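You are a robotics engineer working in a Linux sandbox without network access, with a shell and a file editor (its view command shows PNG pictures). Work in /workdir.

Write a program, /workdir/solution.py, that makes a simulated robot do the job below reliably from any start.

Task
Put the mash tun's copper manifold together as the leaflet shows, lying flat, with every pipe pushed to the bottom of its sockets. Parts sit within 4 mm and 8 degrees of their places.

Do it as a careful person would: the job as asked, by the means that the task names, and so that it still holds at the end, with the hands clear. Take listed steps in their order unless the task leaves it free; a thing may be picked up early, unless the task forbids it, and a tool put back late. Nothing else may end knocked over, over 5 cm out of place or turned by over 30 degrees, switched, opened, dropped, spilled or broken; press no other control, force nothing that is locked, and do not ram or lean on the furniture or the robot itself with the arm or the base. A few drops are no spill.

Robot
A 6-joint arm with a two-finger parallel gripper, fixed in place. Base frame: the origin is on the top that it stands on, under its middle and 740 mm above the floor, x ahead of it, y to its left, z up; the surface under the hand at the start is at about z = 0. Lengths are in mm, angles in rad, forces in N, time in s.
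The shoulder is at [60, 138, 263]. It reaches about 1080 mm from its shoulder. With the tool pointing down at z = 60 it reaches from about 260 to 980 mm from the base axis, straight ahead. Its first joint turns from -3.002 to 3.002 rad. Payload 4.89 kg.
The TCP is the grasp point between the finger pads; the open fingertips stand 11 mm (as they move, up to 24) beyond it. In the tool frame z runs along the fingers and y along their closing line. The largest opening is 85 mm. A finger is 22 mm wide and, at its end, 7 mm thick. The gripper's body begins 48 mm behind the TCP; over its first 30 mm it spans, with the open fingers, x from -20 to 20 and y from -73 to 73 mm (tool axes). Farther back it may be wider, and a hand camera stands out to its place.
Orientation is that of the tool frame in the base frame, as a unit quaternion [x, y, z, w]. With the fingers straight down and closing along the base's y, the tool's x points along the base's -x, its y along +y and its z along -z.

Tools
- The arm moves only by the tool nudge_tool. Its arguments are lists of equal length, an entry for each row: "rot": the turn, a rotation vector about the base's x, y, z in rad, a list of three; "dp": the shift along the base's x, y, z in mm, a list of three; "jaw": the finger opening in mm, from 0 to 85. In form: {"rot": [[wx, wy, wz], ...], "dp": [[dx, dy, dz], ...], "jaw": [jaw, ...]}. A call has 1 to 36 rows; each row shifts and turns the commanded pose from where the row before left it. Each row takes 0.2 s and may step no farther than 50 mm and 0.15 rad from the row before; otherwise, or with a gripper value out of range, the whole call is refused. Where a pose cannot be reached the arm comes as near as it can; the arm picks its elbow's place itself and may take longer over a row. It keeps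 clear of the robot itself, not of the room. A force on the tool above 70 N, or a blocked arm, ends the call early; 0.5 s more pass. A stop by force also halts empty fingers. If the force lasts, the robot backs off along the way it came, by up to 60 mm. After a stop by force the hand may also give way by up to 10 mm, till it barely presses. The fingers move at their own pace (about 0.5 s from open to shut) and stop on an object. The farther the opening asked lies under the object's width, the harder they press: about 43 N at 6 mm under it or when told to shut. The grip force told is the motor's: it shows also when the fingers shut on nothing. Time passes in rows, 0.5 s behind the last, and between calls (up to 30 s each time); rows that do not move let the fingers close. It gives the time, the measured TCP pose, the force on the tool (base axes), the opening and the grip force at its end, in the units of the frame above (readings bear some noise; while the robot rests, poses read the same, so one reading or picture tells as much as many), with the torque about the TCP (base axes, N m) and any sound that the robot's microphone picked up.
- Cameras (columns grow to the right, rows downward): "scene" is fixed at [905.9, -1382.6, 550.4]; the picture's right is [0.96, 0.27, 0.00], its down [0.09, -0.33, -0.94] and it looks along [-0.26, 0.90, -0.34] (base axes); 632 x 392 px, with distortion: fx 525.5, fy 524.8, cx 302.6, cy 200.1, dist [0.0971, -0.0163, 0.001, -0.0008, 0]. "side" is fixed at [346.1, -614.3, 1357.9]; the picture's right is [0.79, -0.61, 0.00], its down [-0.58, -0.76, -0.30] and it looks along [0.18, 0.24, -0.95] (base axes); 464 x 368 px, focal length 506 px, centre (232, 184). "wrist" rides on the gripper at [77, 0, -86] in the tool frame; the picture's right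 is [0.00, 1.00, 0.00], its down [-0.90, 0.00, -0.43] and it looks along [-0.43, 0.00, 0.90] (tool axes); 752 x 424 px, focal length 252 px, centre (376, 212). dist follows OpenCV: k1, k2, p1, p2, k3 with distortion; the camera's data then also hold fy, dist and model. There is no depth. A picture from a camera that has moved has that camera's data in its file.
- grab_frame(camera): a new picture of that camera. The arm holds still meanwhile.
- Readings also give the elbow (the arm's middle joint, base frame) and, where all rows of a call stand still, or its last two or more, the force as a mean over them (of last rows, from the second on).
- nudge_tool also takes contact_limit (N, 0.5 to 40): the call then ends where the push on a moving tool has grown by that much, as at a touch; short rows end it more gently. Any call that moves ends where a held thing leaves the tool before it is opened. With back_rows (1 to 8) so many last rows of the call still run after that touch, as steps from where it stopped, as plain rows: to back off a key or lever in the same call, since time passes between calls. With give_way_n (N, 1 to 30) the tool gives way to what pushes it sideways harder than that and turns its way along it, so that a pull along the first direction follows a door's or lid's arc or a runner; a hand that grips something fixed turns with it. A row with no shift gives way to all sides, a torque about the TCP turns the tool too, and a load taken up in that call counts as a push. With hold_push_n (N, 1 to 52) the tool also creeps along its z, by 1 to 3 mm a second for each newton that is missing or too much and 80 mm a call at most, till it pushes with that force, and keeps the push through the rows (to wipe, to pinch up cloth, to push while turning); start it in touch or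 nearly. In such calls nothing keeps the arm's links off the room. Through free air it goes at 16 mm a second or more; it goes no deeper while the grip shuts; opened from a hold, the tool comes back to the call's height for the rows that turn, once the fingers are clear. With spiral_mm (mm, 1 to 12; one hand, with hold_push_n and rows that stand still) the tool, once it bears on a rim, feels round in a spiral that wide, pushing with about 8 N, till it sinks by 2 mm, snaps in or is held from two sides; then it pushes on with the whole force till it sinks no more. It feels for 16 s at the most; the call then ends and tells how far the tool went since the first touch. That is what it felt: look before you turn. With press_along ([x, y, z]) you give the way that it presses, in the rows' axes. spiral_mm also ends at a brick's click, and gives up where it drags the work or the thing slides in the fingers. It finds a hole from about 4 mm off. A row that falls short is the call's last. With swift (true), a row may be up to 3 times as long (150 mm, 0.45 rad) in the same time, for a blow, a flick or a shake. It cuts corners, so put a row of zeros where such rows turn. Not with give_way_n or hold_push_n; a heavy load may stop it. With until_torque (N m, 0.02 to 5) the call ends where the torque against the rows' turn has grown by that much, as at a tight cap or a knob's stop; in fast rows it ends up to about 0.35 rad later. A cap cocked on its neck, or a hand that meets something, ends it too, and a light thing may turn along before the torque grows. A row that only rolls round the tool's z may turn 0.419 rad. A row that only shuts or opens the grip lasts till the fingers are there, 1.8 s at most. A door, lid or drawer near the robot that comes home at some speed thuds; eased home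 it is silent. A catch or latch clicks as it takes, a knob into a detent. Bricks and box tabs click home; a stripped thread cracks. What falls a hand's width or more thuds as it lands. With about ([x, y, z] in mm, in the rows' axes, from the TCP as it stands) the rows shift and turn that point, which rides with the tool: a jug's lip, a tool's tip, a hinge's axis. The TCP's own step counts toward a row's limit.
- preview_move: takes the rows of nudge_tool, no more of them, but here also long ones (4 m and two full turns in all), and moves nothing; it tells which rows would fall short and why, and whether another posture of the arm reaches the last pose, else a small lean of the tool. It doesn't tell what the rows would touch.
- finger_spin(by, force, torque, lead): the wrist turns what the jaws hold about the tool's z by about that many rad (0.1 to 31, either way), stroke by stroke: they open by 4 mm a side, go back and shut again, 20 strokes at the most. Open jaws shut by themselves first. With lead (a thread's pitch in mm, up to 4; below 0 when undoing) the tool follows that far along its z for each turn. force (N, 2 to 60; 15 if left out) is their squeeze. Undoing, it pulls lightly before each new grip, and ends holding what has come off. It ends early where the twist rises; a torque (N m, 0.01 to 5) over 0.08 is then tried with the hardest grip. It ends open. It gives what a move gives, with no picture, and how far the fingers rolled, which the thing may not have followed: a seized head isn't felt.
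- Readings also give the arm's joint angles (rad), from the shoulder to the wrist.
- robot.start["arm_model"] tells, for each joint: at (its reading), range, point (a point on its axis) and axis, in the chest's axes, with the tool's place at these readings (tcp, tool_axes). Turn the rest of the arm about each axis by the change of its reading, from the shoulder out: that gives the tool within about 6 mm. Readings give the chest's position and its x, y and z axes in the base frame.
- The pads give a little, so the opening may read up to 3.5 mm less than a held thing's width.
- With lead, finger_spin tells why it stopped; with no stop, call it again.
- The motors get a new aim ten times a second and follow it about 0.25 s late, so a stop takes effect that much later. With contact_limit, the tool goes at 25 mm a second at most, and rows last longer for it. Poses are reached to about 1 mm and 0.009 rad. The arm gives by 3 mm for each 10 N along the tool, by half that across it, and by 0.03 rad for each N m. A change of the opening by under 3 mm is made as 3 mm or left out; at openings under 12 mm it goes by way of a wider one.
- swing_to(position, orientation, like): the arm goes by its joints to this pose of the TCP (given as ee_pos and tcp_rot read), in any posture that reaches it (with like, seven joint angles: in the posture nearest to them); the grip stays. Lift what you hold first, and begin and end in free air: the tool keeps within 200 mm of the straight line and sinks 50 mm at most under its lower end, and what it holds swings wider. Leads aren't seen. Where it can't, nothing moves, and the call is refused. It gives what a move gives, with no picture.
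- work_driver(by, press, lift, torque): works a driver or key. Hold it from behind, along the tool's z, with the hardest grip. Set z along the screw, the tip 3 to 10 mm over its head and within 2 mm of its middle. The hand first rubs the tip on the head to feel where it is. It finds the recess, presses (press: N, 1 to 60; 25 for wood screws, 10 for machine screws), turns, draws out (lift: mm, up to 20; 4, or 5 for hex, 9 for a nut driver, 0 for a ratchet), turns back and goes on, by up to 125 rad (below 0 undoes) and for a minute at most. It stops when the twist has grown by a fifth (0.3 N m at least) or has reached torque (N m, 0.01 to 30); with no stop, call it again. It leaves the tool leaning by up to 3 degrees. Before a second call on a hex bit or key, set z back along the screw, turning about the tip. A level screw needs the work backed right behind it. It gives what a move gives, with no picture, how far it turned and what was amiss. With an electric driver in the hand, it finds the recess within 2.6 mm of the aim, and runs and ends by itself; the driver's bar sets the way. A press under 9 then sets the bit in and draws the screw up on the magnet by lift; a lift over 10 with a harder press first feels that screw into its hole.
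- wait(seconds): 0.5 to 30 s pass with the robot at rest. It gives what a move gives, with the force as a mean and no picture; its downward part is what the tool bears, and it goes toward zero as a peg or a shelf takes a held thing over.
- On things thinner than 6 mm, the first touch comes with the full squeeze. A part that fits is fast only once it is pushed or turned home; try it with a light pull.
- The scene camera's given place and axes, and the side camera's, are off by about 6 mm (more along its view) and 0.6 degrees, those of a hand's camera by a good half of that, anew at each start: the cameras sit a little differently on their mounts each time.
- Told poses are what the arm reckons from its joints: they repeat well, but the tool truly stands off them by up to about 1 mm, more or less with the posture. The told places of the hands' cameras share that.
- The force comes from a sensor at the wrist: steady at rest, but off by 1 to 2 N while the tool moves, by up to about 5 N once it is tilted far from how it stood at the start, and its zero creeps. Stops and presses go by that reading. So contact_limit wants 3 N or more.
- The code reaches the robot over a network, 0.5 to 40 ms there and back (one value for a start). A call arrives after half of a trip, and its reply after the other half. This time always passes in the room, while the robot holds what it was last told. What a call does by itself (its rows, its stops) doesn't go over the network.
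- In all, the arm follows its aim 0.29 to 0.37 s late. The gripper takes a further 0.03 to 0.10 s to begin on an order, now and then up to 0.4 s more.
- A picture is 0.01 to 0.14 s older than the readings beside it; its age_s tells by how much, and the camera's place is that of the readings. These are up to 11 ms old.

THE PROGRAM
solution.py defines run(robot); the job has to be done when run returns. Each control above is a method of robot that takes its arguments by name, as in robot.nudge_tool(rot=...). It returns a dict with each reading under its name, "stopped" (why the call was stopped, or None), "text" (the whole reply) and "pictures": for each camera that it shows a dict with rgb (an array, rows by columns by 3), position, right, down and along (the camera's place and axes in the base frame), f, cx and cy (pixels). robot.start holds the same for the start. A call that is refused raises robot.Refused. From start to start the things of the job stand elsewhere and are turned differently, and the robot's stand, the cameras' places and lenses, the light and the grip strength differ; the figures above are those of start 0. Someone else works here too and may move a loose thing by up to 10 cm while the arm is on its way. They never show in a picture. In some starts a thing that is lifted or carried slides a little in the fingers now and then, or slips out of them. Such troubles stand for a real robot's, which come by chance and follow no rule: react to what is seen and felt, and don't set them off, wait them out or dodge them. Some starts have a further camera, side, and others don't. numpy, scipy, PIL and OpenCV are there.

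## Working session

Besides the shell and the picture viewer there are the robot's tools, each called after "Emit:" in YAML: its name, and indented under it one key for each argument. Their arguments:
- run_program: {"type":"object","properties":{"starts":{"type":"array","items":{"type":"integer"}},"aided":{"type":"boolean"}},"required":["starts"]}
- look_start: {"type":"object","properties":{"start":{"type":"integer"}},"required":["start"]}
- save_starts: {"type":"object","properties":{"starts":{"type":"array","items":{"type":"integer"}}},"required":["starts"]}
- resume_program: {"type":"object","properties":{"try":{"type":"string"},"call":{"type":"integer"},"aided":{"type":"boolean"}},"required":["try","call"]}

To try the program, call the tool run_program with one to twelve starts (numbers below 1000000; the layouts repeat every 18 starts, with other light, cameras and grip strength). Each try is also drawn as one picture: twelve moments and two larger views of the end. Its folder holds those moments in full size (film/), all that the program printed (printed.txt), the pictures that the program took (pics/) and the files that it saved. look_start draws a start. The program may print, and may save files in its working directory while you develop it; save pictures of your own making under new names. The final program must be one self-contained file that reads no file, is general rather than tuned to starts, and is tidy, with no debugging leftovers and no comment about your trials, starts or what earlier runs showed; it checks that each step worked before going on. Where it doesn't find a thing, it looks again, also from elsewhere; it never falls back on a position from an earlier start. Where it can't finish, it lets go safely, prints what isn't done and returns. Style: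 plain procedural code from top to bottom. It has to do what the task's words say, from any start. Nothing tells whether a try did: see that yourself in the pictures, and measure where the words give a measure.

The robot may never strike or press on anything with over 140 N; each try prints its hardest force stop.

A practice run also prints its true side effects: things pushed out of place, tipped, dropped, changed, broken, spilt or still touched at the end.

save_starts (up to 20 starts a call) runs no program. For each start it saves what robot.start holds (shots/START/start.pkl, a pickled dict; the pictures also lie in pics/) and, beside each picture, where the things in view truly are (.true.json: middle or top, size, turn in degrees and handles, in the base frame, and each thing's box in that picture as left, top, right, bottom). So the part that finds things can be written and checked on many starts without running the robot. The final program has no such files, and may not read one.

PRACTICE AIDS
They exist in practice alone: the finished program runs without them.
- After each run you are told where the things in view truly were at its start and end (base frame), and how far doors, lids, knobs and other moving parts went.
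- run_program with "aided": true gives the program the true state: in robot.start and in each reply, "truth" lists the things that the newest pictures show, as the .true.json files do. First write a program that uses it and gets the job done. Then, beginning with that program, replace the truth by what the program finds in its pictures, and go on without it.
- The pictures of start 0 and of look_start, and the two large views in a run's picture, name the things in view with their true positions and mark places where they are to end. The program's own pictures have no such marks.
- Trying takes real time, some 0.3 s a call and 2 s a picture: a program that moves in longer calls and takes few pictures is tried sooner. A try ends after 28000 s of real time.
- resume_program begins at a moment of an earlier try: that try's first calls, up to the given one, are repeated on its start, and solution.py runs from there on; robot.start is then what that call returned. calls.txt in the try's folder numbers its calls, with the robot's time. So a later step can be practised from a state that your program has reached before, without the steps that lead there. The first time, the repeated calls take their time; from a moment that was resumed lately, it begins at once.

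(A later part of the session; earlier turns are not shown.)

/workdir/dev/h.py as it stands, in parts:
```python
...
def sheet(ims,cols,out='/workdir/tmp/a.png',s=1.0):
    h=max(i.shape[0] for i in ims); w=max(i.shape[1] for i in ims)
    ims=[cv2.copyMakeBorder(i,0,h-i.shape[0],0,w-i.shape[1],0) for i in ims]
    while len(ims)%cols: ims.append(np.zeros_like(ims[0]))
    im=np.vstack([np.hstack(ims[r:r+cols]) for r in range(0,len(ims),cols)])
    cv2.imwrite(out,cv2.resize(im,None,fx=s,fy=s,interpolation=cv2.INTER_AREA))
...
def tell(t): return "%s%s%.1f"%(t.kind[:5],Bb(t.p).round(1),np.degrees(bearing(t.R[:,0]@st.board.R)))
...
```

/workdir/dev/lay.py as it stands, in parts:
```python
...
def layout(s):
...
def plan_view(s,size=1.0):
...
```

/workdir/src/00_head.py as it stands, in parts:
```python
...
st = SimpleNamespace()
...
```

```bash
cd /workdir && cat src/45_lost.py src/50_grasp.py
```

```text
# ---------------------------------------------------------------- parts that have moved

def loose_things():
    return [t for t in st.things if material(t.kind) in ("copper", "brass") and not t.fitted and t is not st.held]


def glance():
    """Take a picture, and note the loose parts that it shows to be gone."""
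    view = look()
    for t in loose_things():
        t.lost = t.lost or agreement([view], t) < -0.15
    return view


def close_views(p):
    """Two pictures of a place from near by, from either side if the arm gets there."""
    out, views = bearing(p), []
    lean = 0.45 if np.linalg.norm(p) > 900 else 0.0
    for aside in ((-70, -150), (70, 0)):
        for height, across in product((210, 280, 350), aside):
            point = flat(p) - (40 + height * lean) * level(out) + across * level(out + np.pi / 2) + height * Z
            try:
                views.append(look_from(point, out, lean))
                break
            except Trouble:
                continue
    return views


def lying_as(views, kind, near):
    """How a part lies that may have come down on the bench, on a board or across other parts."""
    best = (0.55, None)
    for view, raised in product(views, (0.0, 8.0, 22.0)):
        for t in search(view, kind, near, 70.0, raised)[:2]:
            tips = [] if upright(t) else [0.3 * Z, 0.12 * t.R[:, 1]] + [0.12 * t.R[:, 0]] * (kind not in LENGTH)
            free = freedoms([10 * X, 10 * Y, 6 * Z], tips) if raised else None
            score = 0.5 * fit(views, t, free, (9, 6, 4, 3, 2, 2)) + 0.5 * agreement(views, t, 0.4) - 0.04 * (raised > 0)
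            if score > best[0] and corners(t)[:, 2].min() > -3:
                best = (score, t)
                t.score = score  #D
    return best[1]


def find_again(t):
    """Look for a part that is not where it was: from here, round its old place, then all over the bench."""
    def pictures():
        yield look()
        for aside in (0, -160, 160):
            try:
                yield look_from(flat(t.p) - 90 * unit(flat(t.p)) + aside * cross(Z, unit(flat(t.p))) + 340 * Z, bearing(t.p))
            except Trouble:
                continue
        yield from overviews()

    last, ruled_out = t.p, []
    for view in pictures():
        hints = search(view, t.kind, last, 200.0, 5.0)[:2] + search(view, t.kind)[:1]
        for hint in hints:
            far = np.linalg.norm(hint.p - last) > 200
            if any(np.linalg.norm(hint.p - p) < 40 for p in ruled_out) or (far and agreement([view], hint) < 0.7):
                continue
            found = lying_as(close_views(hint.p), t.kind, hint.p)
            if found is not None:
                turned = t.kind == "stop end" and not upright(found) and found.R[:, 0] @ t.R[:, 0] < 0
                t.p, t.R, t.lost = found.p, found.R @ turn(np.pi * Z * turned), False
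                log("found again", tell(t), "z/pitch %.1f %.0f score %.2f" % (t.p[2], np.degrees(np.arcsin(np.clip(t.R[2, 0], -1, 1))), found.score), true_of(t))  #D
                return
            log("ruled out", tell(hint))  #D
            ruled_out.append(hint.p)
    raise Trouble(f"the {t.kind} is not to be seen")


def find_lost():
    for t in loose_things():
        if t.lost:
            find_again(t)


# ---------------------------------------------------------------- picking and placing

STAND_OFF = 70.0     # how far short of a grasp the hand stops for a last look


def grasp(t, point, R, width, depth, cost):
    """Fingers turned by R that pinch a thing at a point, with their tips `depth` beyond it."""
    return SimpleNamespace(p=t.p + t.R @ point + R[:, 2] * (depth - fingertip(width)), R=R, width=width,
                           point=point, cost=cost)


def any_grasps(t):
    """Every way to pinch a part, leant or not."""
    if t.kind == "tee":
        pinches = [(25 * Z, Y, 26, Z)]
    elif t.kind == "elbow":
        pinches = [(3 * X - 8.5 * Y, Y, 43, None), (8.5 * X - 3 * Y, X, 43, None),
                   (26 * X, Y, 26, X), (-26 * Y, X, 26, Y)]
    else:
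        along = {"hose tail": [12], "riser": [35, -35]}.get(t.kind, [0])
        pinches = [(a * X, Y, 2 * radius(t.kind), X) for a in along if t.kind != "riser" or a * t.R[2, 0] > -20]
    if t.kind == "stop end":
        pinches.append((0 * X, X, LENGTH[t.kind], None))
    grasps = []
    for point, across, width, axis in pinches:
        lines = [across, -across] if axis is None else turn(np.outer(np.radians(range(0, 360, 10)), axis)) @ across
        for y in (t.R @ line for line in lines):
            if abs(y[2]) > 0.4:
                continue
            down = unit(y * y[2] - Z)
            for lean in np.radians([0, 8, -8, 15, -15, 22, -22, 28, -28, 34, -34, 40, -40, 45, -45]):
                R = turn(lean * y) @ np.column_stack([cross(y, down), y, down])
                cost = 10 * np.arccos(min(1.0, -R[2, 2])) + 8 * abs(y[2]) + 2.0 * (t.kind == "elbow" and width < 30)
                grasps += [grasp(t, point, R, width, depth, cost + extra)
                           for depth, extra in ((9, 0), (7, 1), (5, 2.5), (3, 6))]
    return grasps


def joining_grasps(t, side=0):
    """Straight-down grips for making a level joint, with the camera on the side of that joint."""
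    if upright(t):
        return []
    if t.kind == "elbow":
        mouth, other = (X, -Y) if side < 0 else (-Y, X)
        pinches = [(mouth, 3 * mouth + 8.5 * other, 43)]
    elif t.kind == "stop end":
        pinches = [(X, 0 * X, 26)]
    else:
        pinches = [(end, end * (LENGTH[t.kind] / 2 - min(42, 0.6 * LENGTH[t.kind])), 22) for end in (X, -X)]
    depths = [radius(t.kind) - 5.5] if t.p[2] > FITTING_R + 2 else [radius(t.kind) - 4, 5]
    return [grasp(t, point, hand(bearing(-t.R @ mouth)), width, depth, -0.5 * depth)
            for mouth, point, width in pinches for depth in depths]


def upright_grasps(t):
    return any_grasps(t) if upright(t) else []


def leeway(t, p, R, width, opening, ignore):
    """The least room that the fingers have on their way to a grip, or -1 if it is out of reach."""
    if not all(reachable(q, R, spare=3.0) for q in (p, p + 12 * Z, p - STAND_OFF * R[:, 2])):
        return -1.0
    cloud = hand_cloud(opening)
    least = (p + hand_cloud(width) @ R.T)[:, 2].min() * 1.5 - 1.5
    for back in (0, 10, 22, 40, STAND_OFF):
        q = p - back * R[:, 2]
        if least < 1 or distance(q + cloud @ R.T, t) < 2:
            return -1.0
        least = min(least, room(q, R, cloud, ignore)[0])
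    return least


def goal_for(t, p, R, width, goals, heading=None):
    """The goal at which a hand that holds a part from this pose has room, looking nearest to `heading`."""
    poses = [(goal, goal.p + goal.R @ t.R.T @ (p - t.p), goal.R @ t.R.T @ R) for goal in goals]
    poses = [pose for pose in poses if pose[2][2, 2] < -0.6]
    if heading is not None:
        poses.sort(key=lambda pose: abs(wrap(heading_and_lean(pose[2])[0] - heading)))
    return next((goal for goal, p, R in poses if leeway(goal, p, R, width, width + 7, [t]) >= 1), None)


def choose(t, grasps, goals=(), heading=None, without=()):
    """The best grasp with room for the hand, both here and at one of the goals."""
    best = None
    grasps = [g for g in grasps if reachable(g.p, g.R, spare=3.0)]
    for g in grasps:
        g.cost += 0.6 * np.linalg.norm(rotvec(g.R @ st.aim[1].T)) + 0.15 * max(0.0, 15 - posture(g.p, g.R).spare)
        g.cost += 4.0 * sum(np.linalg.norm(g.p - p) < 15 and np.trace(g.R.T @ R) > 2.9 for p, R in t.tried)
    for g in sorted(grasps, key=lambda g: g.cost):
        if best is not None and g.cost >= best.cost:
            break
        offers = [(leeway(t, g.p, g.R, g.width, g.width + play, [t, *without]), play) for play in (11, 7)]
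        offers = [(0.5 * (11 - play) + 2 * max(0.0, 5 - margin), play) for margin, play in offers if margin >= 1]
        if not offers:
            continue
        g.cost, g.opening = g.cost + min(offers)[0], g.width + min(offers)[1]
        if best is None or g.cost < best.cost:
            g.goal = goal_for(t, g.p, g.R, g.width, goals, heading)
            if g.goal is not None or not goals:
                best = g
    return best


def squeeze(t, width, point):
    """Close the fingers on a part; True if they hold something of its width."""
    move(jaw=width - 9)
    if not -3.5 < st.reply["grip_width"] - width < 2.0:
        return False
    p, R = tool_pose()
    t.p = t.p - R[:, 1] * (R[:, 1] @ (t.p + t.R @ point - p))
    t.hold, t.width, st.held = (R.T @ (t.p - p), R.T @ t.R), st.reply["grip_width"], t
    t.since = st.reply["time"]  #D
    return True


def release(play=7):
    t, st.held = st.held, None
    move(jaw=t.width + play)


def back_off(far=45.0):
    shift(-far * st.aim[1][:, 2], step=20.0)


def pick(t, grasps, goals=(), heading=None):
    """Take a part off the bench after a last look; None if the hand has no room for these grasps."""
    fresh = False
    for _ in range(12):
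        find_lost()
        g = choose(t, grasps(t), goals, heading)
        if g is None:
            return None
        above = g.p - STAND_OFF * g.R[:, 2]
        if not fresh or np.linalg.norm(above - st.aim[0]) > 12 or np.linalg.norm(rotvec(g.R @ st.aim[1].T)) > 0.2:
            try:
                travel(above, g.R, jaw=g.opening)
            except Trouble:
                t.tried.append((g.p, g.R))
                continue
            fresh = track([glance()], t)
            t.lost = not fresh
            log("see", tell(t), t.seen, true_of(t), "lean %.0f cost %.1f" % (np.degrees(np.arccos(min(1, -g.R[2, 2]))), g.cost))  #D
            continue
        move((g.p - 32 * g.R[:, 2], g.R), jaw=g.opening, step=20.0, contact_limit=12)
        move((g.p, g.R), contact_limit=8)
        short = np.linalg.norm(g.p - tool_pose()[0])
        if st.reply["stopped"]:
            back_off(2.0)
        if short < 4 and squeeze(t, g.width, g.point):
            shift(Z * (28 if t.kind == "riser" else 14), step=10.0)
            return g
        log("missed", short, st.reply["grip_width"])  #D
        t.tried.append((g.p, g.R))
        move(jaw=g.opening)
        back_off()
        fresh = False
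    raise Trouble(f"the {t.kind} could not be picked up")


def holding(p, R):
    """The tool's pose that puts the load at this pose."""
    tool = R @ st.held.hold[1].T
    return p - tool @ st.held.hold[0], tool


def regard_load(view, free=None):
    """See how the load sits in the fingers, in case it has slid."""
    t, (p, R) = st.held, tool_pose()
    if free is None:
        free = freedoms([3 * R[:, 0], 0.4 * R[:, 1], 2 * R[:, 2]], [0.08 * R[:, 1], 0.004 * R[:, 0]])
    seen = thing(t.kind, t.p, t.R)
    t.lost = True
    support = fit([view], seen, free, (10, 6, 3, 2, 2))
    t.lost = False
    log("  hold", support, R.T @ (seen.p - p) - t.hold[0], np.degrees(rotvec(R.T @ seen.R @ t.hold[1].T)))  #D
    if support > 0.5:
        t.p, t.R, t.hold = seen.p, seen.R, (R.T @ (seen.p - p), R.T @ seen.R)


def lower(goal, press):
    """Lower the load onto the bench at a pose, aiming `press` too deep, and let go of it."""
    t = st.held
    p, R = holding(goal.p, goal.R)
    move((p + 8 * Z, R), contact_limit=8)
    move((p - press * Z, R), contact_limit=4)
    t.p, t.R = flat(t.p) + goal.p[2] * Z, turn(Z * rotvec(t.R @ goal.R.T)[2]) @ goal.R
    release()


def set_down(goal):
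    """Carry the load to a pose on the bench and leave it there."""
    p, R = holding(goal.p, goal.R)
    travel(p + 18 * Z, R)
    regard_load(glance())
    lower(goal, 2.5)
    back_off()


def free_places(t):
    """Poses on the open bench, out of the way of the work, from which a part is easy to take."""
    R, z = (UPRIGHT, LENGTH[t.kind] / 2) if t.kind in ("riser", "hose tail") else (np.eye(3), radius(t.kind))
    others = [s.p for s in loose_things() if s is not t]
    spots = [on_board(st.board, u, v, z) for v in (-235, -300) for u in range(200, 461, 52)]
    spots = [p for p in spots if 430 < np.linalg.norm(p) < 850 and all(np.linalg.norm(p - q) > 95 for q in others)]
    spots.sort(key=lambda p: np.linalg.norm(p - t.p) + np.linalg.norm(p - st.board.p) * (1.5 - 2 * (z > 40)))
    yaws = np.radians(range(0, 360, 20) if z > 20 else (-135, -105, -165, -75, -195))
    return [thing(t.kind, p, turn(Z * (bearing(p) + yaw)) @ R) for p in spots[:2] for yaw in yaws]


def let_go():
    """Put down what the hand holds, on the open bench or else where it is, and draw the hand back."""
    t = st.held
    try:
        goal = t and goal_for(t, *tool_pose(), t.width, free_places(t), bearing(st.board.R[:, 0]))
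        if goal:
            return set_down(goal)
    except Trouble as trouble:
        print(trouble)
    if st.held:
        st.held, t.lost = None, True
        move((flat(st.aim[0]) + 15 * Z, st.aim[1]), contact_limit=4)
    move(jaw=st.reply["grip_width"] + 8)
    if st.aim[0][2] < 200:
        back_off()


def rake_stroke(t):
    """Poses of the hand that bring the foot of the riser down behind a part and draw it forward."""
    middle, near = flat(corners(t).mean(0)), [s for s in st.things if s is not t and s is not st.held]
    cloud = hand_cloud(st.held.width, (st.held.kind, *st.held.hold))
    best = (3.0, None)
    for swerve in np.radians([0, 15, -15, 30, -30, 45, -45, 60, -60, 75, -75]):
        pull = turn(swerve * Z) @ unit(-middle)
        if any(distance(corners(t) + far * pull, s) < min(12, distance(corners(t), s) - 1) for s in near for far in (25, 55)):
            continue
        for aslant, lean in product(np.radians([0, 15, -15, 30, -30, 45, -45]), np.radians([15, 25, 33, 40])):
            slant = turn(tilt(bearing(-pull) + aslant, lean)) @ UPRIGHT
            foot = middle + (3.5 + PIPE_R * np.sin(lean)) * Z
            shaft = np.linspace(*(rod(-50 * X, 0 * X, PIPE_R, 16) @ slant.T), 12).reshape(-1, 3)
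            while distance(foot + shaft, t) < 6:
                foot = foot - 2 * pull
            for spin in np.radians(range(0, 360, 30)):
                p, R = holding(foot - 52.5 * slant[:, 0], slant @ turn(spin * X))
                poses = [(p + 35 * Z, R), (p, R), (p + 25 * pull, R), (p + 50 * pull, R)]
                if R[2, 2] < -0.6 and all(reachable(*pose) for pose in poses):
                    score = min(14, *(room(*pose, cloud, [t])[0] for pose in poses)) - 3 * lean - 2 * abs(aslant)
                    if score > best[0]:
                        best = (score, poses)
        if best[1] is not None:
            log("stroke", np.degrees(swerve), best[0], B(best[1][1][0]))  #D
            return best[1]
    raise Trouble(f"the {t.kind} is out of reach")


def rake(t):
    """Draw a part that the fingers cannot get at towards the robot, with the riser for a rake."""
    riser = next((s for s in loose_things() if s.kind == "riser" and s is not t), None)
    if riser is None:
        raise Trouble(f"the hand has no room to take the {t.kind}")
    fetch(riser, upright_grasps, free_places(riser))
    for _ in range(6):
        above, behind, _, drawn = rake_stroke(t)
        travel(*above)
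        if move(behind, contact_limit=5):
            move(drawn, contact_limit=8)
        shift(35 * Z + 4 * unit(behind[0] - drawn[0]), step=15.0)
        t.p, t.lost = t.p + 0.8 * flat(st.aim[0] - behind[0]), True
        find_lost()
        g = choose(t, any_grasps(t), free_places(t))
        if g is not None and g.cost < 16:
            break
    let_go()


def put_aside(t, make_way=True):
    """Move a part to the open bench, clearing a neighbour away or raking it out if it has to be."""
    for _ in range(3):
        g = pick(t, any_grasps, free_places(t), bearing(st.board.R[:, 0]) if upright(t) else None)
        if g is not None:
            return set_down(g.goal)
        if not make_way:
            break
        near = [s for s in loose_things() if s is not t and np.linalg.norm(flat(s.p - t.p)) < 220]
        blocker = next((s for s in near if choose(t, any_grasps(t), free_places(t), without=[s])), None)
        if blocker is None:
            rake(t)
        else:
            put_aside(blocker, make_way=False)
    raise Trouble(f"the hand has no room to take the {t.kind}")


def fetch(t, grasps, goals=(), heading=None):
    """Take a part with one of these grasps, moving it to the open bench first if it has to be."""
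    for _ in range(3):
        g = pick(t, grasps, goals, heading)
        if g is not None:
            return g
        put_aside(t)
    raise Trouble(f"the {t.kind} cannot be taken the way it is needed")
```

```bash
cd /workdir && cat src/60_join.py src/70_job.py dev/trace.py tmp/t7.py dev/h.py dev/lay.py dev/e.py
```

```text
# ---------------------------------------------------------------- joints

EDGE = 75 + np.sqrt(FITTING_R ** 2 - (FITTING_R - BOARD) ** 2)     # a fitting's axis against the board
SITE = (EDGE + 7, -38.0)                                           # where the tee is put down
BOTTOM = ARM - SOCKET                                              # a fitting's middle to its sockets' bottoms


def across_board(p):
    return (p - st.board.p) @ st.board.R[:, 0]


def gap_to(t, base, way):
    """How far a part is from the bottom of its joint."""
    return (seat(t, -way)[0] - seat(base, way)[0]) @ way


def check_base(view, base):
    """Measure the part that is to be built on."""
    free = None
    if base.kind == "riser":
        free = freedoms([1.5 * X, 1.5 * Y])
    elif base.kind.endswith("pipe"):
        free = freedoms([3 * X, 3 * Y], [0.03 * Z])
    if not track([view], base, free):
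        raise Trouble(f"the {base.kind} is not where it was")
    log("base", tell(base), base.seen, true_of(base))  #D


def take_level(t, g, base, way):
    """Lay the load on the bench in front of its joint and grip it anew, level and at a known height."""
    U, mouth = st.board.R[:, 0], t.R.T @ seat(t, st.aim[1][:, 0])[1]

    def waiting_place():
        goal = thing(t.kind, np.zeros(3), turn(Z * (bearing(-way) - bearing(mouth))))
        p = seat(base, way)[0] + way * (SOCKET + 14) + U * 10 * (way @ U < 0.5)
        goal.p = flat(p - seat(goal, -way)[0]) + radius(t.kind) * Z
        return goal

    p, R = holding(waiting_place().p, waiting_place().R)
    travel(p + 16 * Z, R)
    view = glance()
    regard_load(view)
    check_base(view, base)
    lower(waiting_place(), -0.5)
    depth = (6.5 if way @ U > 0.5 else 5.0) - 0.5 * (radius(t.kind) == PIPE_R)
    move((grasp(t, g.point, hand(bearing(way)), g.width, depth, 0).p, hand(bearing(way))))
    if not squeeze(t, g.width, g.point):
        t.lost = True
        raise Trouble(f"the {t.kind} could not be gripped again")


def seat_at(t, p, way, height):
    """The tool's pose, at a height, that puts the level load's seat at p, facing against `way`."""
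    own, facing = seat(t, -way)
    now, R = tool_pose()
    spin = turn(Z * wrap(bearing(-way) - bearing(facing)))
    return flat(p + spin @ (now - own)) + height * Z, hand(heading_and_lean(spin @ R)[0])


def slide_home(t, base, way, height):
    """Make a joint in the back, where nothing takes the push: watch that the tee is not just shoved along."""
    tee = base if base.kind == "tee" else base.joined_to
    bottom, axis = seat(base, way)
    length = LENGTH.get(base.kind, 0.0)
    for at, line, left in ((bottom + axis * (SOCKET - 7), axis, SOCKET - 7),
                           (bottom - axis * length + way * (length - 2.5), way, 0.0)):
        move(seat_at(t, at, line, height), contact_limit=7)
        before = tee.p
        tee.p = tee.p + way * min(0.0, gap_to(t, base, way))
        track([look()], tee)
        for s in st.things:
            if s.fitted and s is not tee:
                s.p = s.p + way * (way @ (tee.p - before))
        log("  push gap", gap_to(t, base, way), "F", Bv(st.reply["contact_force"]), tell(tee), tee.seen, true_of(tee), true_of(t))  #D
        if gap_to(t, base, way) > left + 2.4:
            return False
    return True


def press_home(t, base, way, height):
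    """Make a joint in a prong: push until its fitting is against the board and the joint has no more give."""
    fitting = base.joined_to if t.kind == "stop end" else base
    bottom, axis = seat(base, way)
    home = fitting.p + way * (EDGE - across_board(fitting.p) + BOTTOM + LENGTH.get(base.kind, 0.0))
    if move(seat_at(t, bottom + axis * (SOCKET - 7), axis, height), contact_limit=7):
        move(seat_at(t, home - 1.2 * way, way, height), contact_limit=7)
    left = (seat(t, -way)[0] - home) @ way
    log("  pressed", left, "F", Bv(st.reply["contact_force"]), true_of(fitting), true_of(t))  #D
    moved = way * (EDGE - across_board(fitting.p))
    if left < 2 or st.reply["stopped"]:
        for s in [fitting] + [base] * (base is not fitting):
            s.p = s.p + moved
    return left < 2


def lay_pipes():
    """Take the pipes that have a fitting at both ends to lie between these."""
    for t in st.things:
        if t.fitted and t.kind in ("elbow", "stop end"):
            pipe = t.joined_to
            a, b = seat(pipe.joined_to, t.way)[0], seat(t, -t.way)[0]
            pipe.p, pipe.R = flat(a + b) / 2 + 12.6 * Z, turn(Z * bearing(b - a))


def push_on(t, base, way):
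    """Join a part, lying flat, to the socket or pipe end of `base` that faces along `way`."""
    U, V = st.board.R[:, 0], st.board.R[:, 1]
    g = fetch(t, lambda t: joining_grasps(t, way @ V))
    is_pipe = t.kind.endswith("pipe")
    for attempt in range(3 if t.kind == "stop end" else 6):
        take_level(t, g, base, way)
        height = tool_pose()[0][2] + (1.8 + (0, 0.4, -0.4)[attempt % 3] if is_pipe else -0.2)
        move(seat_at(t, seat(base, way)[0] + way * (SOCKET + 14), way, height))
        view, R = look(), tool_pose()[1]
        regard_load(view, freedoms([3 * flat(R[:, 0]), 0.7 * flat(R[:, 1])], [0.01 * Z]))
        check_base(view, base)
        bottom, axis = seat(base, way)
        move(seat_at(t, bottom + axis * (SOCKET + 7), axis, height))
        move(seat_at(t, bottom + axis * (SOCKET + 1.5), axis, height))
        if (press_home if way @ U > 0.5 else slide_home)(t, base, way, height):
            break
        shift(way * max(5.0, SOCKET + 12 - gap_to(t, base, way)), step=8.0)
    else:
        if t.kind == "stop end":                 # one that was dropped may face the other way
            t.hold = t.hold[0], t.hold[1] @ turn(np.pi * Z)
            follow_load()
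        raise Trouble(f"the {t.kind} will not go onto the {base.kind}")
    release(5)
    t.fitted, t.joined_to, t.way = True, base, way
    t.p = flat(t.p) + Z * (PIPE_R + 0.8 if is_pipe else FITTING_R)
    lay_pipes()
    back_off()


def stand_on(t, base):
    """Lower an upright part into the socket, or over the pipe end, at the top of `base`."""
    rise, beside, heading = (52.5, 40, -0.8) if t.kind == "riser" else (26 - SOCKET, 55, -1.1)
    goals = [thing(t.kind, seat(base, Z)[0] + rise * Z, turn(Z * a) @ UPRIGHT) for a in np.radians(range(0, 360, 15))]
    R = fetch(t, upright_grasps, goals, bearing(st.board.R[:, 0]) + heading).goal.R
    for probe in np.array([[0, 0, 0], [0, 0, 0], [2, 0, 0], [-2, 0, 0], [0, 2, 0], [0, -2, 0]]):
        p, tool = holding(seat(base, Z)[0] + (rise + SOCKET + 12) * Z, R)
        ahead = level(heading_and_lean(tool)[0])
        travel(p + beside * ahead, tool)
        view = look()
        regard_load(view)
        check_base(view, base)
        home = seat(base, Z)[0] + rise * Z
        mouth = home + SOCKET * Z + turn(Z * bearing(ahead)) @ probe
        if not move(holding(mouth + 12 * Z, R), holding(mouth + 4 * Z, R), step=15.0):
            raise Trouble("the arm was stopped on its way")
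        if move(holding(mouth - 7 * Z, R), contact_limit=5):
            move(holding(home - 6 * Z, R), contact_limit=6)
        gap = gap_to(t, base, Z)
        log("  lowered gap", gap, "F", Bv(st.reply["contact_force"]), tell(t))  #D
        if st.reply["stopped"] and gap < 5:
            break
        shift(Z * (SOCKET + 12 - gap), step=10.0)
    else:
        raise Trouble(f"the {t.kind} will not go onto the {base.kind}")
    release(9)
    t.fitted, t.joined_to, t.way, t.p, t.R = True, base, Z, flat(t.p) + home[2] * Z, R
    back_off(55)


# ---------------------------------------------------------------- the job

# The leaflet's steps: the part, the step whose part takes it, and the way there in the board's axes.
STEPS = [("tee", None, None),
         ("short pipe", 0, -Y), ("short pipe", 0, Y), ("elbow", 1, -Y), ("elbow", 2, Y),
         ("drilled pipe", 0, X), ("drilled pipe", 3, X), ("drilled pipe", 4, X),
         ("stop end", 5, X), ("stop end", 6, X), ("stop end", 7, X),
         ("riser", 0, Z), ("hose tail", 11, Z)]


def next_part(kind):
    """The handiest loose part of a kind, once the other loose parts are out of the way of the work."""
    find_lost()
    site = on_board(st.board, *SITE)
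    t = min((s for s in loose_things() if s.kind == kind), key=lambda s: np.linalg.norm(s.p - site))
    far, front = (175, -235) if kind in ("tee", "short pipe", "elbow") else (325, -185)
    for s in loose_things():
        u, v, _ = ((corners(s) - st.board.p) @ st.board.R).T
        if s is not t and np.any((u > 72) & (u < far - 20) & (v > front + 20) & (v < 130)):
            put_aside(s)
    return t


def place_tee(t):
    goal = thing("tee", on_board(st.board, *SITE, FITTING_R), st.board.R @ turn(np.pi / 2 * Z))
    for _ in range(4):
        set_down(fetch(t, any_grasps, [goal]).goal)
        back_off(STAND_OFF - 45)
        t.lost = not track([glance()], t)
        log("tee", tell(t), t.seen, true_of(t))  #D
        if not t.lost and np.linalg.norm(t.p - goal.p) < 2 and abs(rotvec(t.R @ goal.R.T)[2]) < 0.03:
            t.fitted = True
            return
    raise Trouble("the tee does not stay where it is put")


def look_over():
    """Measure what is built; a part that has gone from it is loose again, with all that it carried."""
    along = bearing(st.board.R[:, 0])
    views = [look_from(on_board(st.board, u, v, 290), along + heading) for u, v, heading in ((190, 0, -np.pi / 2), (110, -70, 0))]
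    for k, (kind, parent, _) in enumerate(STEPS):
        t = st.built[k]
        if t is None:
            continue
        if upright(t):
            track(views, t, freedoms([3 * X, 3 * Y, 3 * Z], [0.02 * X, 0.02 * Y]))
        elif not kind.endswith("pipe") or not any(s is not None and STEPS[n][1] == k for n, s in enumerate(st.built)):
            track(views, t, freedoms([4 * X, 4 * Y], [0.04 * Z]), reach=10)
    lay_pipes()
    for k, (kind, parent, _) in enumerate(STEPS):
        t = st.built[k]
        if t is not None:
            t.lost = agreement(views, t, 0.2) < 0.0
            if t.lost or (parent is not None and st.built[parent] is None):
                t.fitted, st.built[k] = False, None
    log("over", *["%s %s %s\n" % (tell(t), getattr(t, "seen", ""), true_of(t)) for t in st.built if t and not t.kind.endswith("pipe")])  #D


def deviations():
    """How far each fitting is from its place, in the board's axes."""
    tee, found = st.built[0], []
    places = {0: tee.p + st.board.R[:, 0] * (EDGE - across_board(tee.p))}
    for k, (kind, parent, way) in enumerate(STEPS):
        t = st.built[k]
        if k and t is not None:
            base, way = st.built[parent], st.board.R @ way
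            places[k] = places[parent] + way * ((t.p - base.p) @ way - gap_to(t, base, way))
            if not kind.endswith("pipe"):
                found.append((t, (t.p - places[k]) @ st.board.R))
    return found


def poke(t, push):
    """Push a fitting along the bench with the side of the fingertips."""
    way = unit(push)
    touch = flat(t.p) + way * (((corners(t) - t.p) @ way).min() - 11) + Z * (7.5 + fingertip(12))
    for R in (hand(bearing(way)), hand(bearing(-way))):
        if all(reachable(p, R) and room(p, R, hand_cloud(12), [t])[0] > 0.5 for p in (touch - 5 * way, touch + push)):
            travel(touch - 5 * way + 30 * Z, R, jaw=12)
            if move((touch - 5 * way, R), contact_limit=5):
                move((touch + push, R), contact_limit=7)
                t.p = t.p + push
            shift(-4 * way)
            return back_off()


def true_up():
    """Close up and straighten whatever has crept."""
    for _ in range(4):
        look_over()
        if None in st.built[:11]:
            raise Trouble("a part has come out of the manifold")
        pushes = []
        for t, (u, v, _) in deviations():
            if t.kind == "elbow" and v * (t.way @ st.board.R[:, 1]) > 2:
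                pushes.append((t, -(abs(v) + 0.7) * t.way))
            if t.kind == "stop end":
                pushes += [(t, -(u + 0.7) * t.way)] * bool(u > 2) + [(t, -v * st.board.R[:, 1])] * bool(abs(v) > 2)
        log("deviations", *[d for _, d in deviations()], len(pushes))  #D
        if not pushes:
            return
        for t, push in pushes:
            poke(t, push)
    look_over()


def build():
    """Take the steps that are still open."""
    for k, (kind, parent, way) in enumerate(STEPS):
        if st.built[k] is not None:
            continue
        if kind == "riser":
            true_up()
        t = next_part(kind)
        if parent is None:
            place_tee(t)
        elif way[2]:
            stand_on(t, st.built[parent])
        else:
            push_on(t, st.built[parent], st.board.R @ way)
        st.built[k] = t
    true_up()
    if None in st.built:
        raise Trouble("a part has come out of the manifold")


def run(robot):
    st.robot, st.reply, st.jaw = robot, robot.start, 85.0
    st.held, st.board, st.things, st.built = None, None, [], [None] * len(STEPS)
    read_arm(robot.start["arm_model"])
    st.aim = p, R = tool_pose()
    st.lens = (np.array(robot.start["pictures"]["wrist"]["position"]) - p) @ R
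    surveyed, setbacks = False, []
    while len(setbacks) < 20 and setbacks[-5:].count(st.built.count(None)) < 5:
        try:
            if not surveyed:
                survey()
                surveyed = True
            elif st.built[0] is not None:
                look_over()
            build()
            break
        except (Trouble, robot.Refused) as trouble:
            print("Setback:", trouble)
            setbacks.append(st.built.count(None))
            let_go()
    missing = [kind for (kind, _, _), t in zip(STEPS, st.built) if t is None]
    astray = [] if missing else [t.kind for t, off in deviations() if np.linalg.norm(off) > 4]
    if missing or astray:
        print("Not done. Not fitted:", ", ".join(missing) or "none", "- out of place:", ", ".join(astray) or "none")
    else:
        print("The manifold is together.")


# ---- development only
import pickle, time as _time
np.set_printoptions(precision=1, suppress=True, linewidth=250)
def B(p): return (np.asarray(p, float) - st.board.p) @ st.board.R
def Bv(v): return np.asarray(v, float) @ st.board.R
def yaw(t): return np.degrees(bearing(Bv(t.R[:, 0])))
def tell(t): return "%s%s%.1f" % (t.kind[:5], B(t.p), yaw(t))
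def log(*a): print("%5.1f" % st.reply["time"], *[("%.2f" % x if isinstance(x, float) else x) for x in a])
_NAMES = {"four-way tee": "tee", "riser pipe": "riser"}
def true_of(t):
    T = getattr(st, "truth", None) or []
    T = [x for x in T if _NAMES.get(x["name"], x["name"]) == t.kind]
    if not T: return ""
    x = min(T, key=lambda x: np.linalg.norm(np.array(x["centre"]) - t.p))
    c = np.array(x["centre"], float); R = turn(Z * np.radians(x["yaw"]))
    if t.kind == "tee": c = c - 8.5 * Z + R @ Y * 8.5
    if t.kind == "elbow": c = c + R @ np.array([-8.5, 8.5, 0])
    return "true%s y%.0f t%d" % (B(c), np.degrees(bearing(Bv(R[:, 0]))), x["tilt"])
SHOTS = []
def look():
    r = st.robot.grab_frame(camera="wrist")
    st.truth = r.get("truth")
    v = develop(r["pictures"]["wrist"])
    SHOTS.append(dict(n=len(SHOTS), time=st.reply["time"], pic={k: x for k, x in r["pictures"]["wrist"].items() if k != "rgb"}, pose=tool_pose(), jaw=st.reply["grip_width"],
                      mount=st.mount.copy(), truth=st.truth, things=[(t.kind, t.p.copy(), t.R.copy(), t.lost) for t in st.things]))
    return v
class _Traced:
    def __init__(self, robot):
        self._r, self.start, self.Refused, self.n = robot, robot.start, robot.Refused, 0
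        self.f = open("trace.txt", "w")
    def __getattr__(self, name):
        def call(**k):
            r = getattr(self._r, name)(**k)
            self.n += 1
            if r.get("truth"): st.truth = r["truth"]
            if name == "grab_frame":
                print(self.n, "look", len(SHOTS), file=self.f)
            elif "ee_pos" in r:
                b = getattr(st, "board", None)
                f = (lambda p: B(p), Bv) if b is not None else (np.array, np.array)
                R = Rotation.from_quat(r["tcp_rot"]).as_matrix()
                h, l = heading_and_lean(R)
                extra = {a: v for a, v in k.items() if a not in ("rot", "dp", "jaw")}
                print(self.n, "%.1f" % r["time"], len(k.get("dp", [])), "dp", f[1](np.sum(k.get("dp", [[0, 0, 0]]), 0)), "->", f[0](r["ee_pos"]),
                      "h%.0f l%.0f" % (np.degrees(h) + 45, np.degrees(np.linalg.norm(l))), "F", f[1](r["contact_force"]), "jaw %.0f/%.1f g%.0f" % (k.get("jaw", [0])[-1], r["grip_width"], r["finger_force"]),
                      extra or "", r["stopped"] or "", [x for x in r["text"].split("\n") if "sound" in x or "hear" in x] or "", file=self.f)
            self.f.flush()
            return r
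        return call
_run = run
def run(robot):
    try:
        _run(_Traced(robot))
    finally:
        pickle.dump(dict(shots=SHOTS, start={k: v for k, v in robot.start.items() if k != "pictures"}, mount=st.mount,
                         things=[(t.kind, t.p, t.R, t.lost) for t in st.things]), open("log.pkl", "wb"))
exec(open('/workdir/dev/h.py').read()); exec(open('/workdir/dev/lay.py').read())
B=Bb
def report(name,g,t0):
    if g is None: print('   ',name,'NONE','%.1fs'%(time.time()-t0)); return
    h,l=heading_and_lean(g.R)
    r=route(g.p-STAND_OFF*g.R[:,2],g.R,g.opening)
    print('   ',name,'cost %.1f lean %.0f head %.0f w%d o%d spare %.0f'%(g.cost,np.degrees(np.linalg.norm(l)),np.degrees(h)+45,g.width,g.opening,posture(g.p,g.R).spare),'route',r and len(r),'%.1fs'%(time.time()-t0))
for s in map(int,sys.argv[1].split(',')):
    layout(s); print(s)
    riser=[r for r in st.things if r.kind=='riser'][0]
    for t in st.things:
        if t.kind=='short pipe': t.lost=True
    t=max([t for t in st.things if t.kind=='elbow'],key=lambda t:np.linalg.norm(t.p))
    t0=time.time(); g=choose(t,any_grasps(t),free_places(t)); report(tell(t),g,t0)
    if g: continue
    t0=time.time(); riser.lost=True; g=choose(t,any_grasps(t),free_places(t)); report('  w/o riser',g,t0); riser.lost=False
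    if g: continue
    t0=time.time(); g=choose(riser,upright_grasps(riser),free_places(riser)); report('  riser',g,t0)
    riser.hold=(g.R.T@(riser.p-g.p),g.R.T@riser.R); riser.width=22; st.held=riser; setpose(g.p+28*Z,g.R,22)
    for k in range(4):
        t0=time.time(); P=rake_stroke(t); h,l=heading_and_lean(P[0][1]); r=route(*P[0],22)
        print('     lean %.0f dir %.0f head %.0f spare %.0f'%(np.degrees(np.linalg.norm(l)),np.degrees(bearing(P[0][1][:,2]))+45,np.degrees(h)+45,posture(*P[1]).spare),'route',r and len(r),'%.1fs'%(time.time()-t0))
        t.p=t.p+0.8*(P[3][0]-P[1][0]); t0=time.time(); g=choose(t,any_grasps(t),free_places(t)); report(tell(t),g,t0)
        if g and g.cost<16: break
# offline harness: loads the sources into this namespace
import glob,pickle,json,sys,time
for f in sorted(glob.glob('/workdir/src/*.py')): exec(compile(open(f).read(),f,'exec'))
np.set_printoptions(precision=2,suppress=True,linewidth=200)
U=level(-np.pi/4); V=level(np.pi/4)
def toB(p): p=np.asarray(p,float); return np.array([p@U,p@V,p[2]])
def setpose(p,R,jaw):
    st.reply=dict(st.reply,ee_pos=p,tcp_rot=Rotation.from_matrix(R).as_quat(),grip_width=jaw); st.aim=(p,R)
def loadset(s):
    D=pickle.load(open(f'/workdir/runs/011_start{s}/set.pkl','rb'))
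    st.reply=D['start']; read_arm(st.reply['arm_model']); st.mount=np.zeros(6); st.things=[]
    views=[]
    for x in D['shots']:
        setpose(*x['pose'],x['jaw']); v=develop(x['pic']); v.tag=x['tag']; v.rgb=x['pic']['rgb']; views.append(v)
    T={}
    for x in D['shots']:
        for t in x['truth']: T[(t['name'],tuple(t['centre']))]=t
    for t in D['truth']: T[(t['name'],tuple(t['centre']))]=t
    return views,list(T.values())
def loadpic(f):
    c=json.load(open(f[:-4]+'.json')); c['rgb']=cv2.imread(f)[:,:,::-1].copy()
    Rc=np.column_stack([c['right'],c['down'],c['along']])
    a=np.radians(25.5); M=np.array([[0,1,0],[-np.cos(a),0,-np.sin(a)],[-np.sin(a),0,np.cos(a)]]).T
    R=Rc@M.T; p=np.array(c['position'])-R@np.array([77,0,-86.])
    return c,p,R
NAMES={'four-way tee':'tee','riser pipe':'riser'}
def true_things(T):
    out=[]
    for t in T:
        k=NAMES.get(t['name'],t['name']); c=np.array(t['centre'],float); R=turn(Z*np.radians(t['yaw']))
        if k=='tee': out.append(thing(k,flat(c)+Z*13+R@Y*8.5,R))
        elif k=='elbow': out.append(thing(k,c+R@np.array([-8.5,8.5,0]),R))
        elif k in('riser','hose tail'): out.append(thing(k,c,UPRIGHT))
        elif k in SHAPES: out.append(thing(k,c,R@turn(Z*np.pi/2)))
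    return out
def draw(v,things,s=1,hand=True,crop=None):
    im=cv2.resize(v.rgb[:,:,::-1].copy(),None,fx=s,fy=s,interpolation=cv2.INTER_CUBIC)
    for t in things:
        pts,px,n=outline(v,t,hidden(v,t.kind,t))
        for q in px: cv2.circle(im,tuple(np.round((q+0.5)*s-0.5).astype(int).tolist()),0,(0,255,0),-1)
    if hand:
        cs,_=cv2.findContours(cv2.resize(v.hand,None,fx=s,fy=s),cv2.RETR_LIST,cv2.CHAIN_APPROX_NONE); cv2.drawContours(im,cs,-1,(255,0,255),1)
    if crop: im=im[crop[1]*s:crop[3]*s,crop[0]*s:crop[2]*s]
    return im
def sheet(ims,cols,out='/workdir/tmp/a.png',s=1.0):
    h=max(i.shape[0] for i in ims); w=max(i.shape[1] for i in ims)
    ims=[cv2.copyMakeBorder(i,0,h-i.shape[0],0,w-i.shape[1],0) for i in ims]
    while len(ims)%cols: ims.append(np.zeros_like(ims[0]))
    im=np.vstack([np.hstack(ims[r:r+cols]) for r in range(0,len(ims),cols)])
    cv2.imwrite(out,cv2.resize(im,None,fx=s,fy=s,interpolation=cv2.INTER_AREA))
def log(*a): print(*a)
def Bb(p): return (np.asarray(p,float)-st.board.p)@st.board.R
def tell(t): return "%s%s%.1f"%(t.kind[:5],Bb(t.p).round(1),np.degrees(bearing(t.R[:,0]@st.board.R)))
def mkthings(L):
    out=[]
    for k,p,R,lost in L: t=thing(k,p,R); t.lost=lost; out.append(t)
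    return out
def loadrun(d,which=None,final_mount=True):
    d='/workdir/runs/'+d
    D=pickle.load(open(d+'/log.pkl','rb')); files=sorted(glob.glob(d+'/pics/*_wrist.png'),key=lambda f:int(f.split('/')[-1].split('_')[0]))[1:]
    st.reply=D['start']; read_arm(st.reply['arm_model']); st.mount=D['mount']; st.things=mkthings(D['things']); st.board=st.things[0]; st.held=None; st.jaw=85
    st.lens=np.array([77,0,-86.])
    views=[]
    for k,(x,f) in enumerate(zip(D['shots'],files)):
        if which is not None and k not in which: continue
        setpose(*x['pose'],x['jaw']); pic=dict(x['pic'],rgb=cv2.imread(f)[:,:,::-1].copy())
        v=develop(pic); v.rgb=pic['rgb']; v.shot=x; v.file=f; views.append(v)
    return views,D
# builds a world (st.things) for each of the 18 layouts from earlier surveys, cached
import os
def layout(s):
    f=f'/workdir/tmp/lay{s}.pkl'
    if not os.path.exists(f):
        if s in (1,4,9,11,13,16):
            views,T=loadset(s); b=find_board(views[:1],'long board'); st.board=b; st.things=[b]+stocked(b); st.held=None
            use=[v for v in views if v.tag!='close']; fit(use,b,reaches=(14,10,6,4,3,2,2),mount=True); st.things=[b]+stocked(b); st.things+=find_leaflets(use)
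            b2=find_board(use,'small board'); st.things+=[b2,thing('block',on_board(b2,51,24),b2.R)]+stocked(b2)+[t for t in true_things(T) if t.kind in('tee','elbow','hose tail')]
        else: loadrun(f'012_start{s}',which=[])
        pickle.dump(({k:v for k,v in st.reply.items() if k!='pictures'},[(t.kind,t.p,t.R,t.lost) for t in st.things]),open(f,'wb'))
    st.reply,L=pickle.load(open(f,'rb')); read_arm(st.reply['arm_model']); st.things=mkthings(L); st.board=st.things[0]; st.held=None; st.mount=np.zeros(6); st.lens=np.array([77,0,-86.])
    setpose(on_board(st.board,250,-100,200),hand(0),50); st.jaw=50
def true_of(t): return ''
def plan_view(s,size=1.0):
    im=np.full((int(620*size),int(900*size),3),90,np.uint8)
    def px(P): b=(P-st.board.p)@st.board.R; return np.stack([(b[...,0]+150)*size,(300-b[...,1])*size],-1)
    for t in sorted(st.things,key=lambda t:material(t.kind) in('copper','brass')):
        col={'copper':(60,110,200),'brass':(40,200,220),'wood':(130,190,210),'paper':(230,230,230)}[material(t.kind)]
        if t.kind=='block': col=(90,140,160)
        for sh in SHAPES[t.kind]: cv2.fillConvexPoly(im,cv2.convexHull(px(t.p+sh.points@t.R.T).astype(np.int32)),col)
    for r in (1000,1100): cv2.polylines(im,[px(np.array([r*level(a) for a in np.linspace(-1,1,60)])).astype(np.int32)],False,(0,255,0))
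    cv2.putText(im,str(s),(5,25),0,0.9,(255,255,255),2); return im
def sub(f, a, b, n=1):
    f='/workdir/'+f
    s=open(f).read(); assert s.count(a)>=1, (f,a); assert n==0 or s.count(a)==1,(f,a,s.count(a)); open(f,'w').write(s.replace(a,b))
def between(f, a, b, new):
    f='/workdir/'+f
    s=open(f).read(); i=s.index(a); j=s.index(b,i+1) if b else len(s); open(f,'w').write(s[:i]+new+s[j:])
```

View /workdir/start0/pics/000_scene.png

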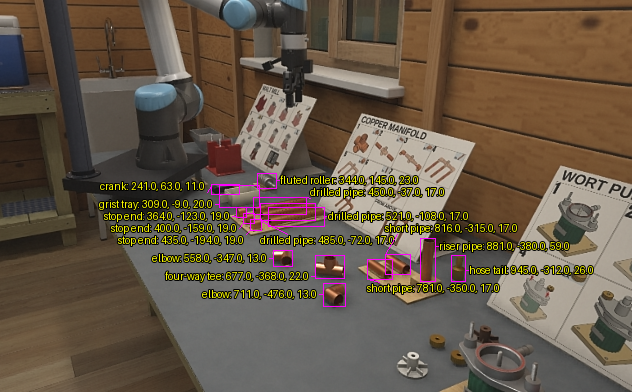

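```bash
cd /workdir && cat > tmp/t11.py <<'E'
exec(open('/workdir/dev/h.py').read()); exec(open('/workdir/dev/lay.py').read())
ims=[]
for s in (1,9,17,5,16,4):
    layout(s); ims.append(plan_view(s))
    print(s,[tell(t) for t in st.things if t.kind in('elbow','tee','hose tail','leaflet')])
sheet(ims,2,s=0.8)
E
python3 tmp/t11.py; timeout 500 python3 tmp/t7.py 9,17,5,16,4
```

```text
1 ['leafl[234.6 131.1   0. ]1.9', 'leafl[818.  123.4   0. ]-0.4', 'leafl[-514.5  123.1    0. ]-0.5', 'tee[141.8 -77.9  13. ]-173.0', 'elbow[485.6 219.5  13. ]19.0', 'elbow[573.3 -73.9  13. ]-105.0', 'hose [ 237. -167.   26.]45.0']
9 ['leafl[222.2 111.8   0. ]0.4', 'leafl[819.  123.1   0. ]-0.4', 'leafl[-514.9  125.7    0. ]-1.2', 'tee[  71.3 -178.8   13. ]-64.1', 'elbow[497.3 189.4  13. ]58.9', 'elbow[122.1 -86.6  13. ]160.9', 'hose [324.1 -31.6  26. ]44.9']
17 ['leafl[230.9 122.    0. ]1.0', 'leafl[818.7 123.3   0. ]-0.6', 'leafl[-512.1  124.6    0. ]-1.2', 'tee[289.7  71.1  13. ]37.2', 'elbow[ 244.2 -230.3   13. ]52.2', 'elbow[481.6 174.   13. ]107.2', 'hose [341.4 -59.4  26. ]46.9']
5 ['leafl[229.6 127.9   0. ]0.9', 'leafl[819.4 124.3   0. ]-0.6', 'leafl[-515.9  122.9    0. ]-0.1', 'tee[ 195.1 -256.6   13. ]-3.9', 'elbow[552.4  50.3  13. ]88.3', 'elbow[ 131.2 -106.2   13. ]90.6', 'hose [ 332.5 -118.5   26. ]44.6']
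16 ['leafl[285.3 126.2   0. ]5.9', 'leafl[817.1 121.5   0. ]-0.5', 'leafl[-515.   122.9    0. ]-0.2', 'tee[137. -53.  13.]-86.1', 'elbow[242.7 -75.3  13. ]6.9', 'elbow[567.9  69.1  13. ]-63.1', 'hose [154.7  17.8  26. ]44.9']
4 ['leafl[205.  127.2   0. ]-5.8', 'leafl[819.6 122.2   0. ]-0.6', 'leafl[-514.9  122.6    0. ]-0.0', 'tee[376.7 -47.2  13. ]-87.2', 'elbow[ 225.6 -108.1   13. ]-111.2', 'elbow[611.9  68.   13. ]-169.2', 'hose [ 364.4 -160.    26. ]44.8']
9
    elbow[497.3 189.4  13. ]58.9 NONE 0.2s
      w/o riser NONE 0.2s
      riser cost 2.8 lean 15 head 45 w22 o33 spare 30 route 1 0.2s
stroke 29.999999999999996 11.224926489329016 [523.75 182.14  94.37]
     lean 40 dir 65 head 11 spare 8 route 1 0.3s
    elbow[475.5 155.9  13. ]58.9 cost 18.7 lean 20 head 149 w26 o37 spare 12 route 3 0.3sTraceback (most recent call last):
  File "/workdir/tmp/t7.py", line 21, in <module>
    t0=time.time(); P=rake_stroke(t); h,l=heading_and_lean(P[0][1]); r=route(*P[0],22)
                      ~~~~~~~~~~~^^^
  File "/workdir/src/50_grasp.py", line 252, in rake_stroke
    raise Trouble(f"the {t.kind} is out of reach")
Trouble: the elbow is out of reach
```

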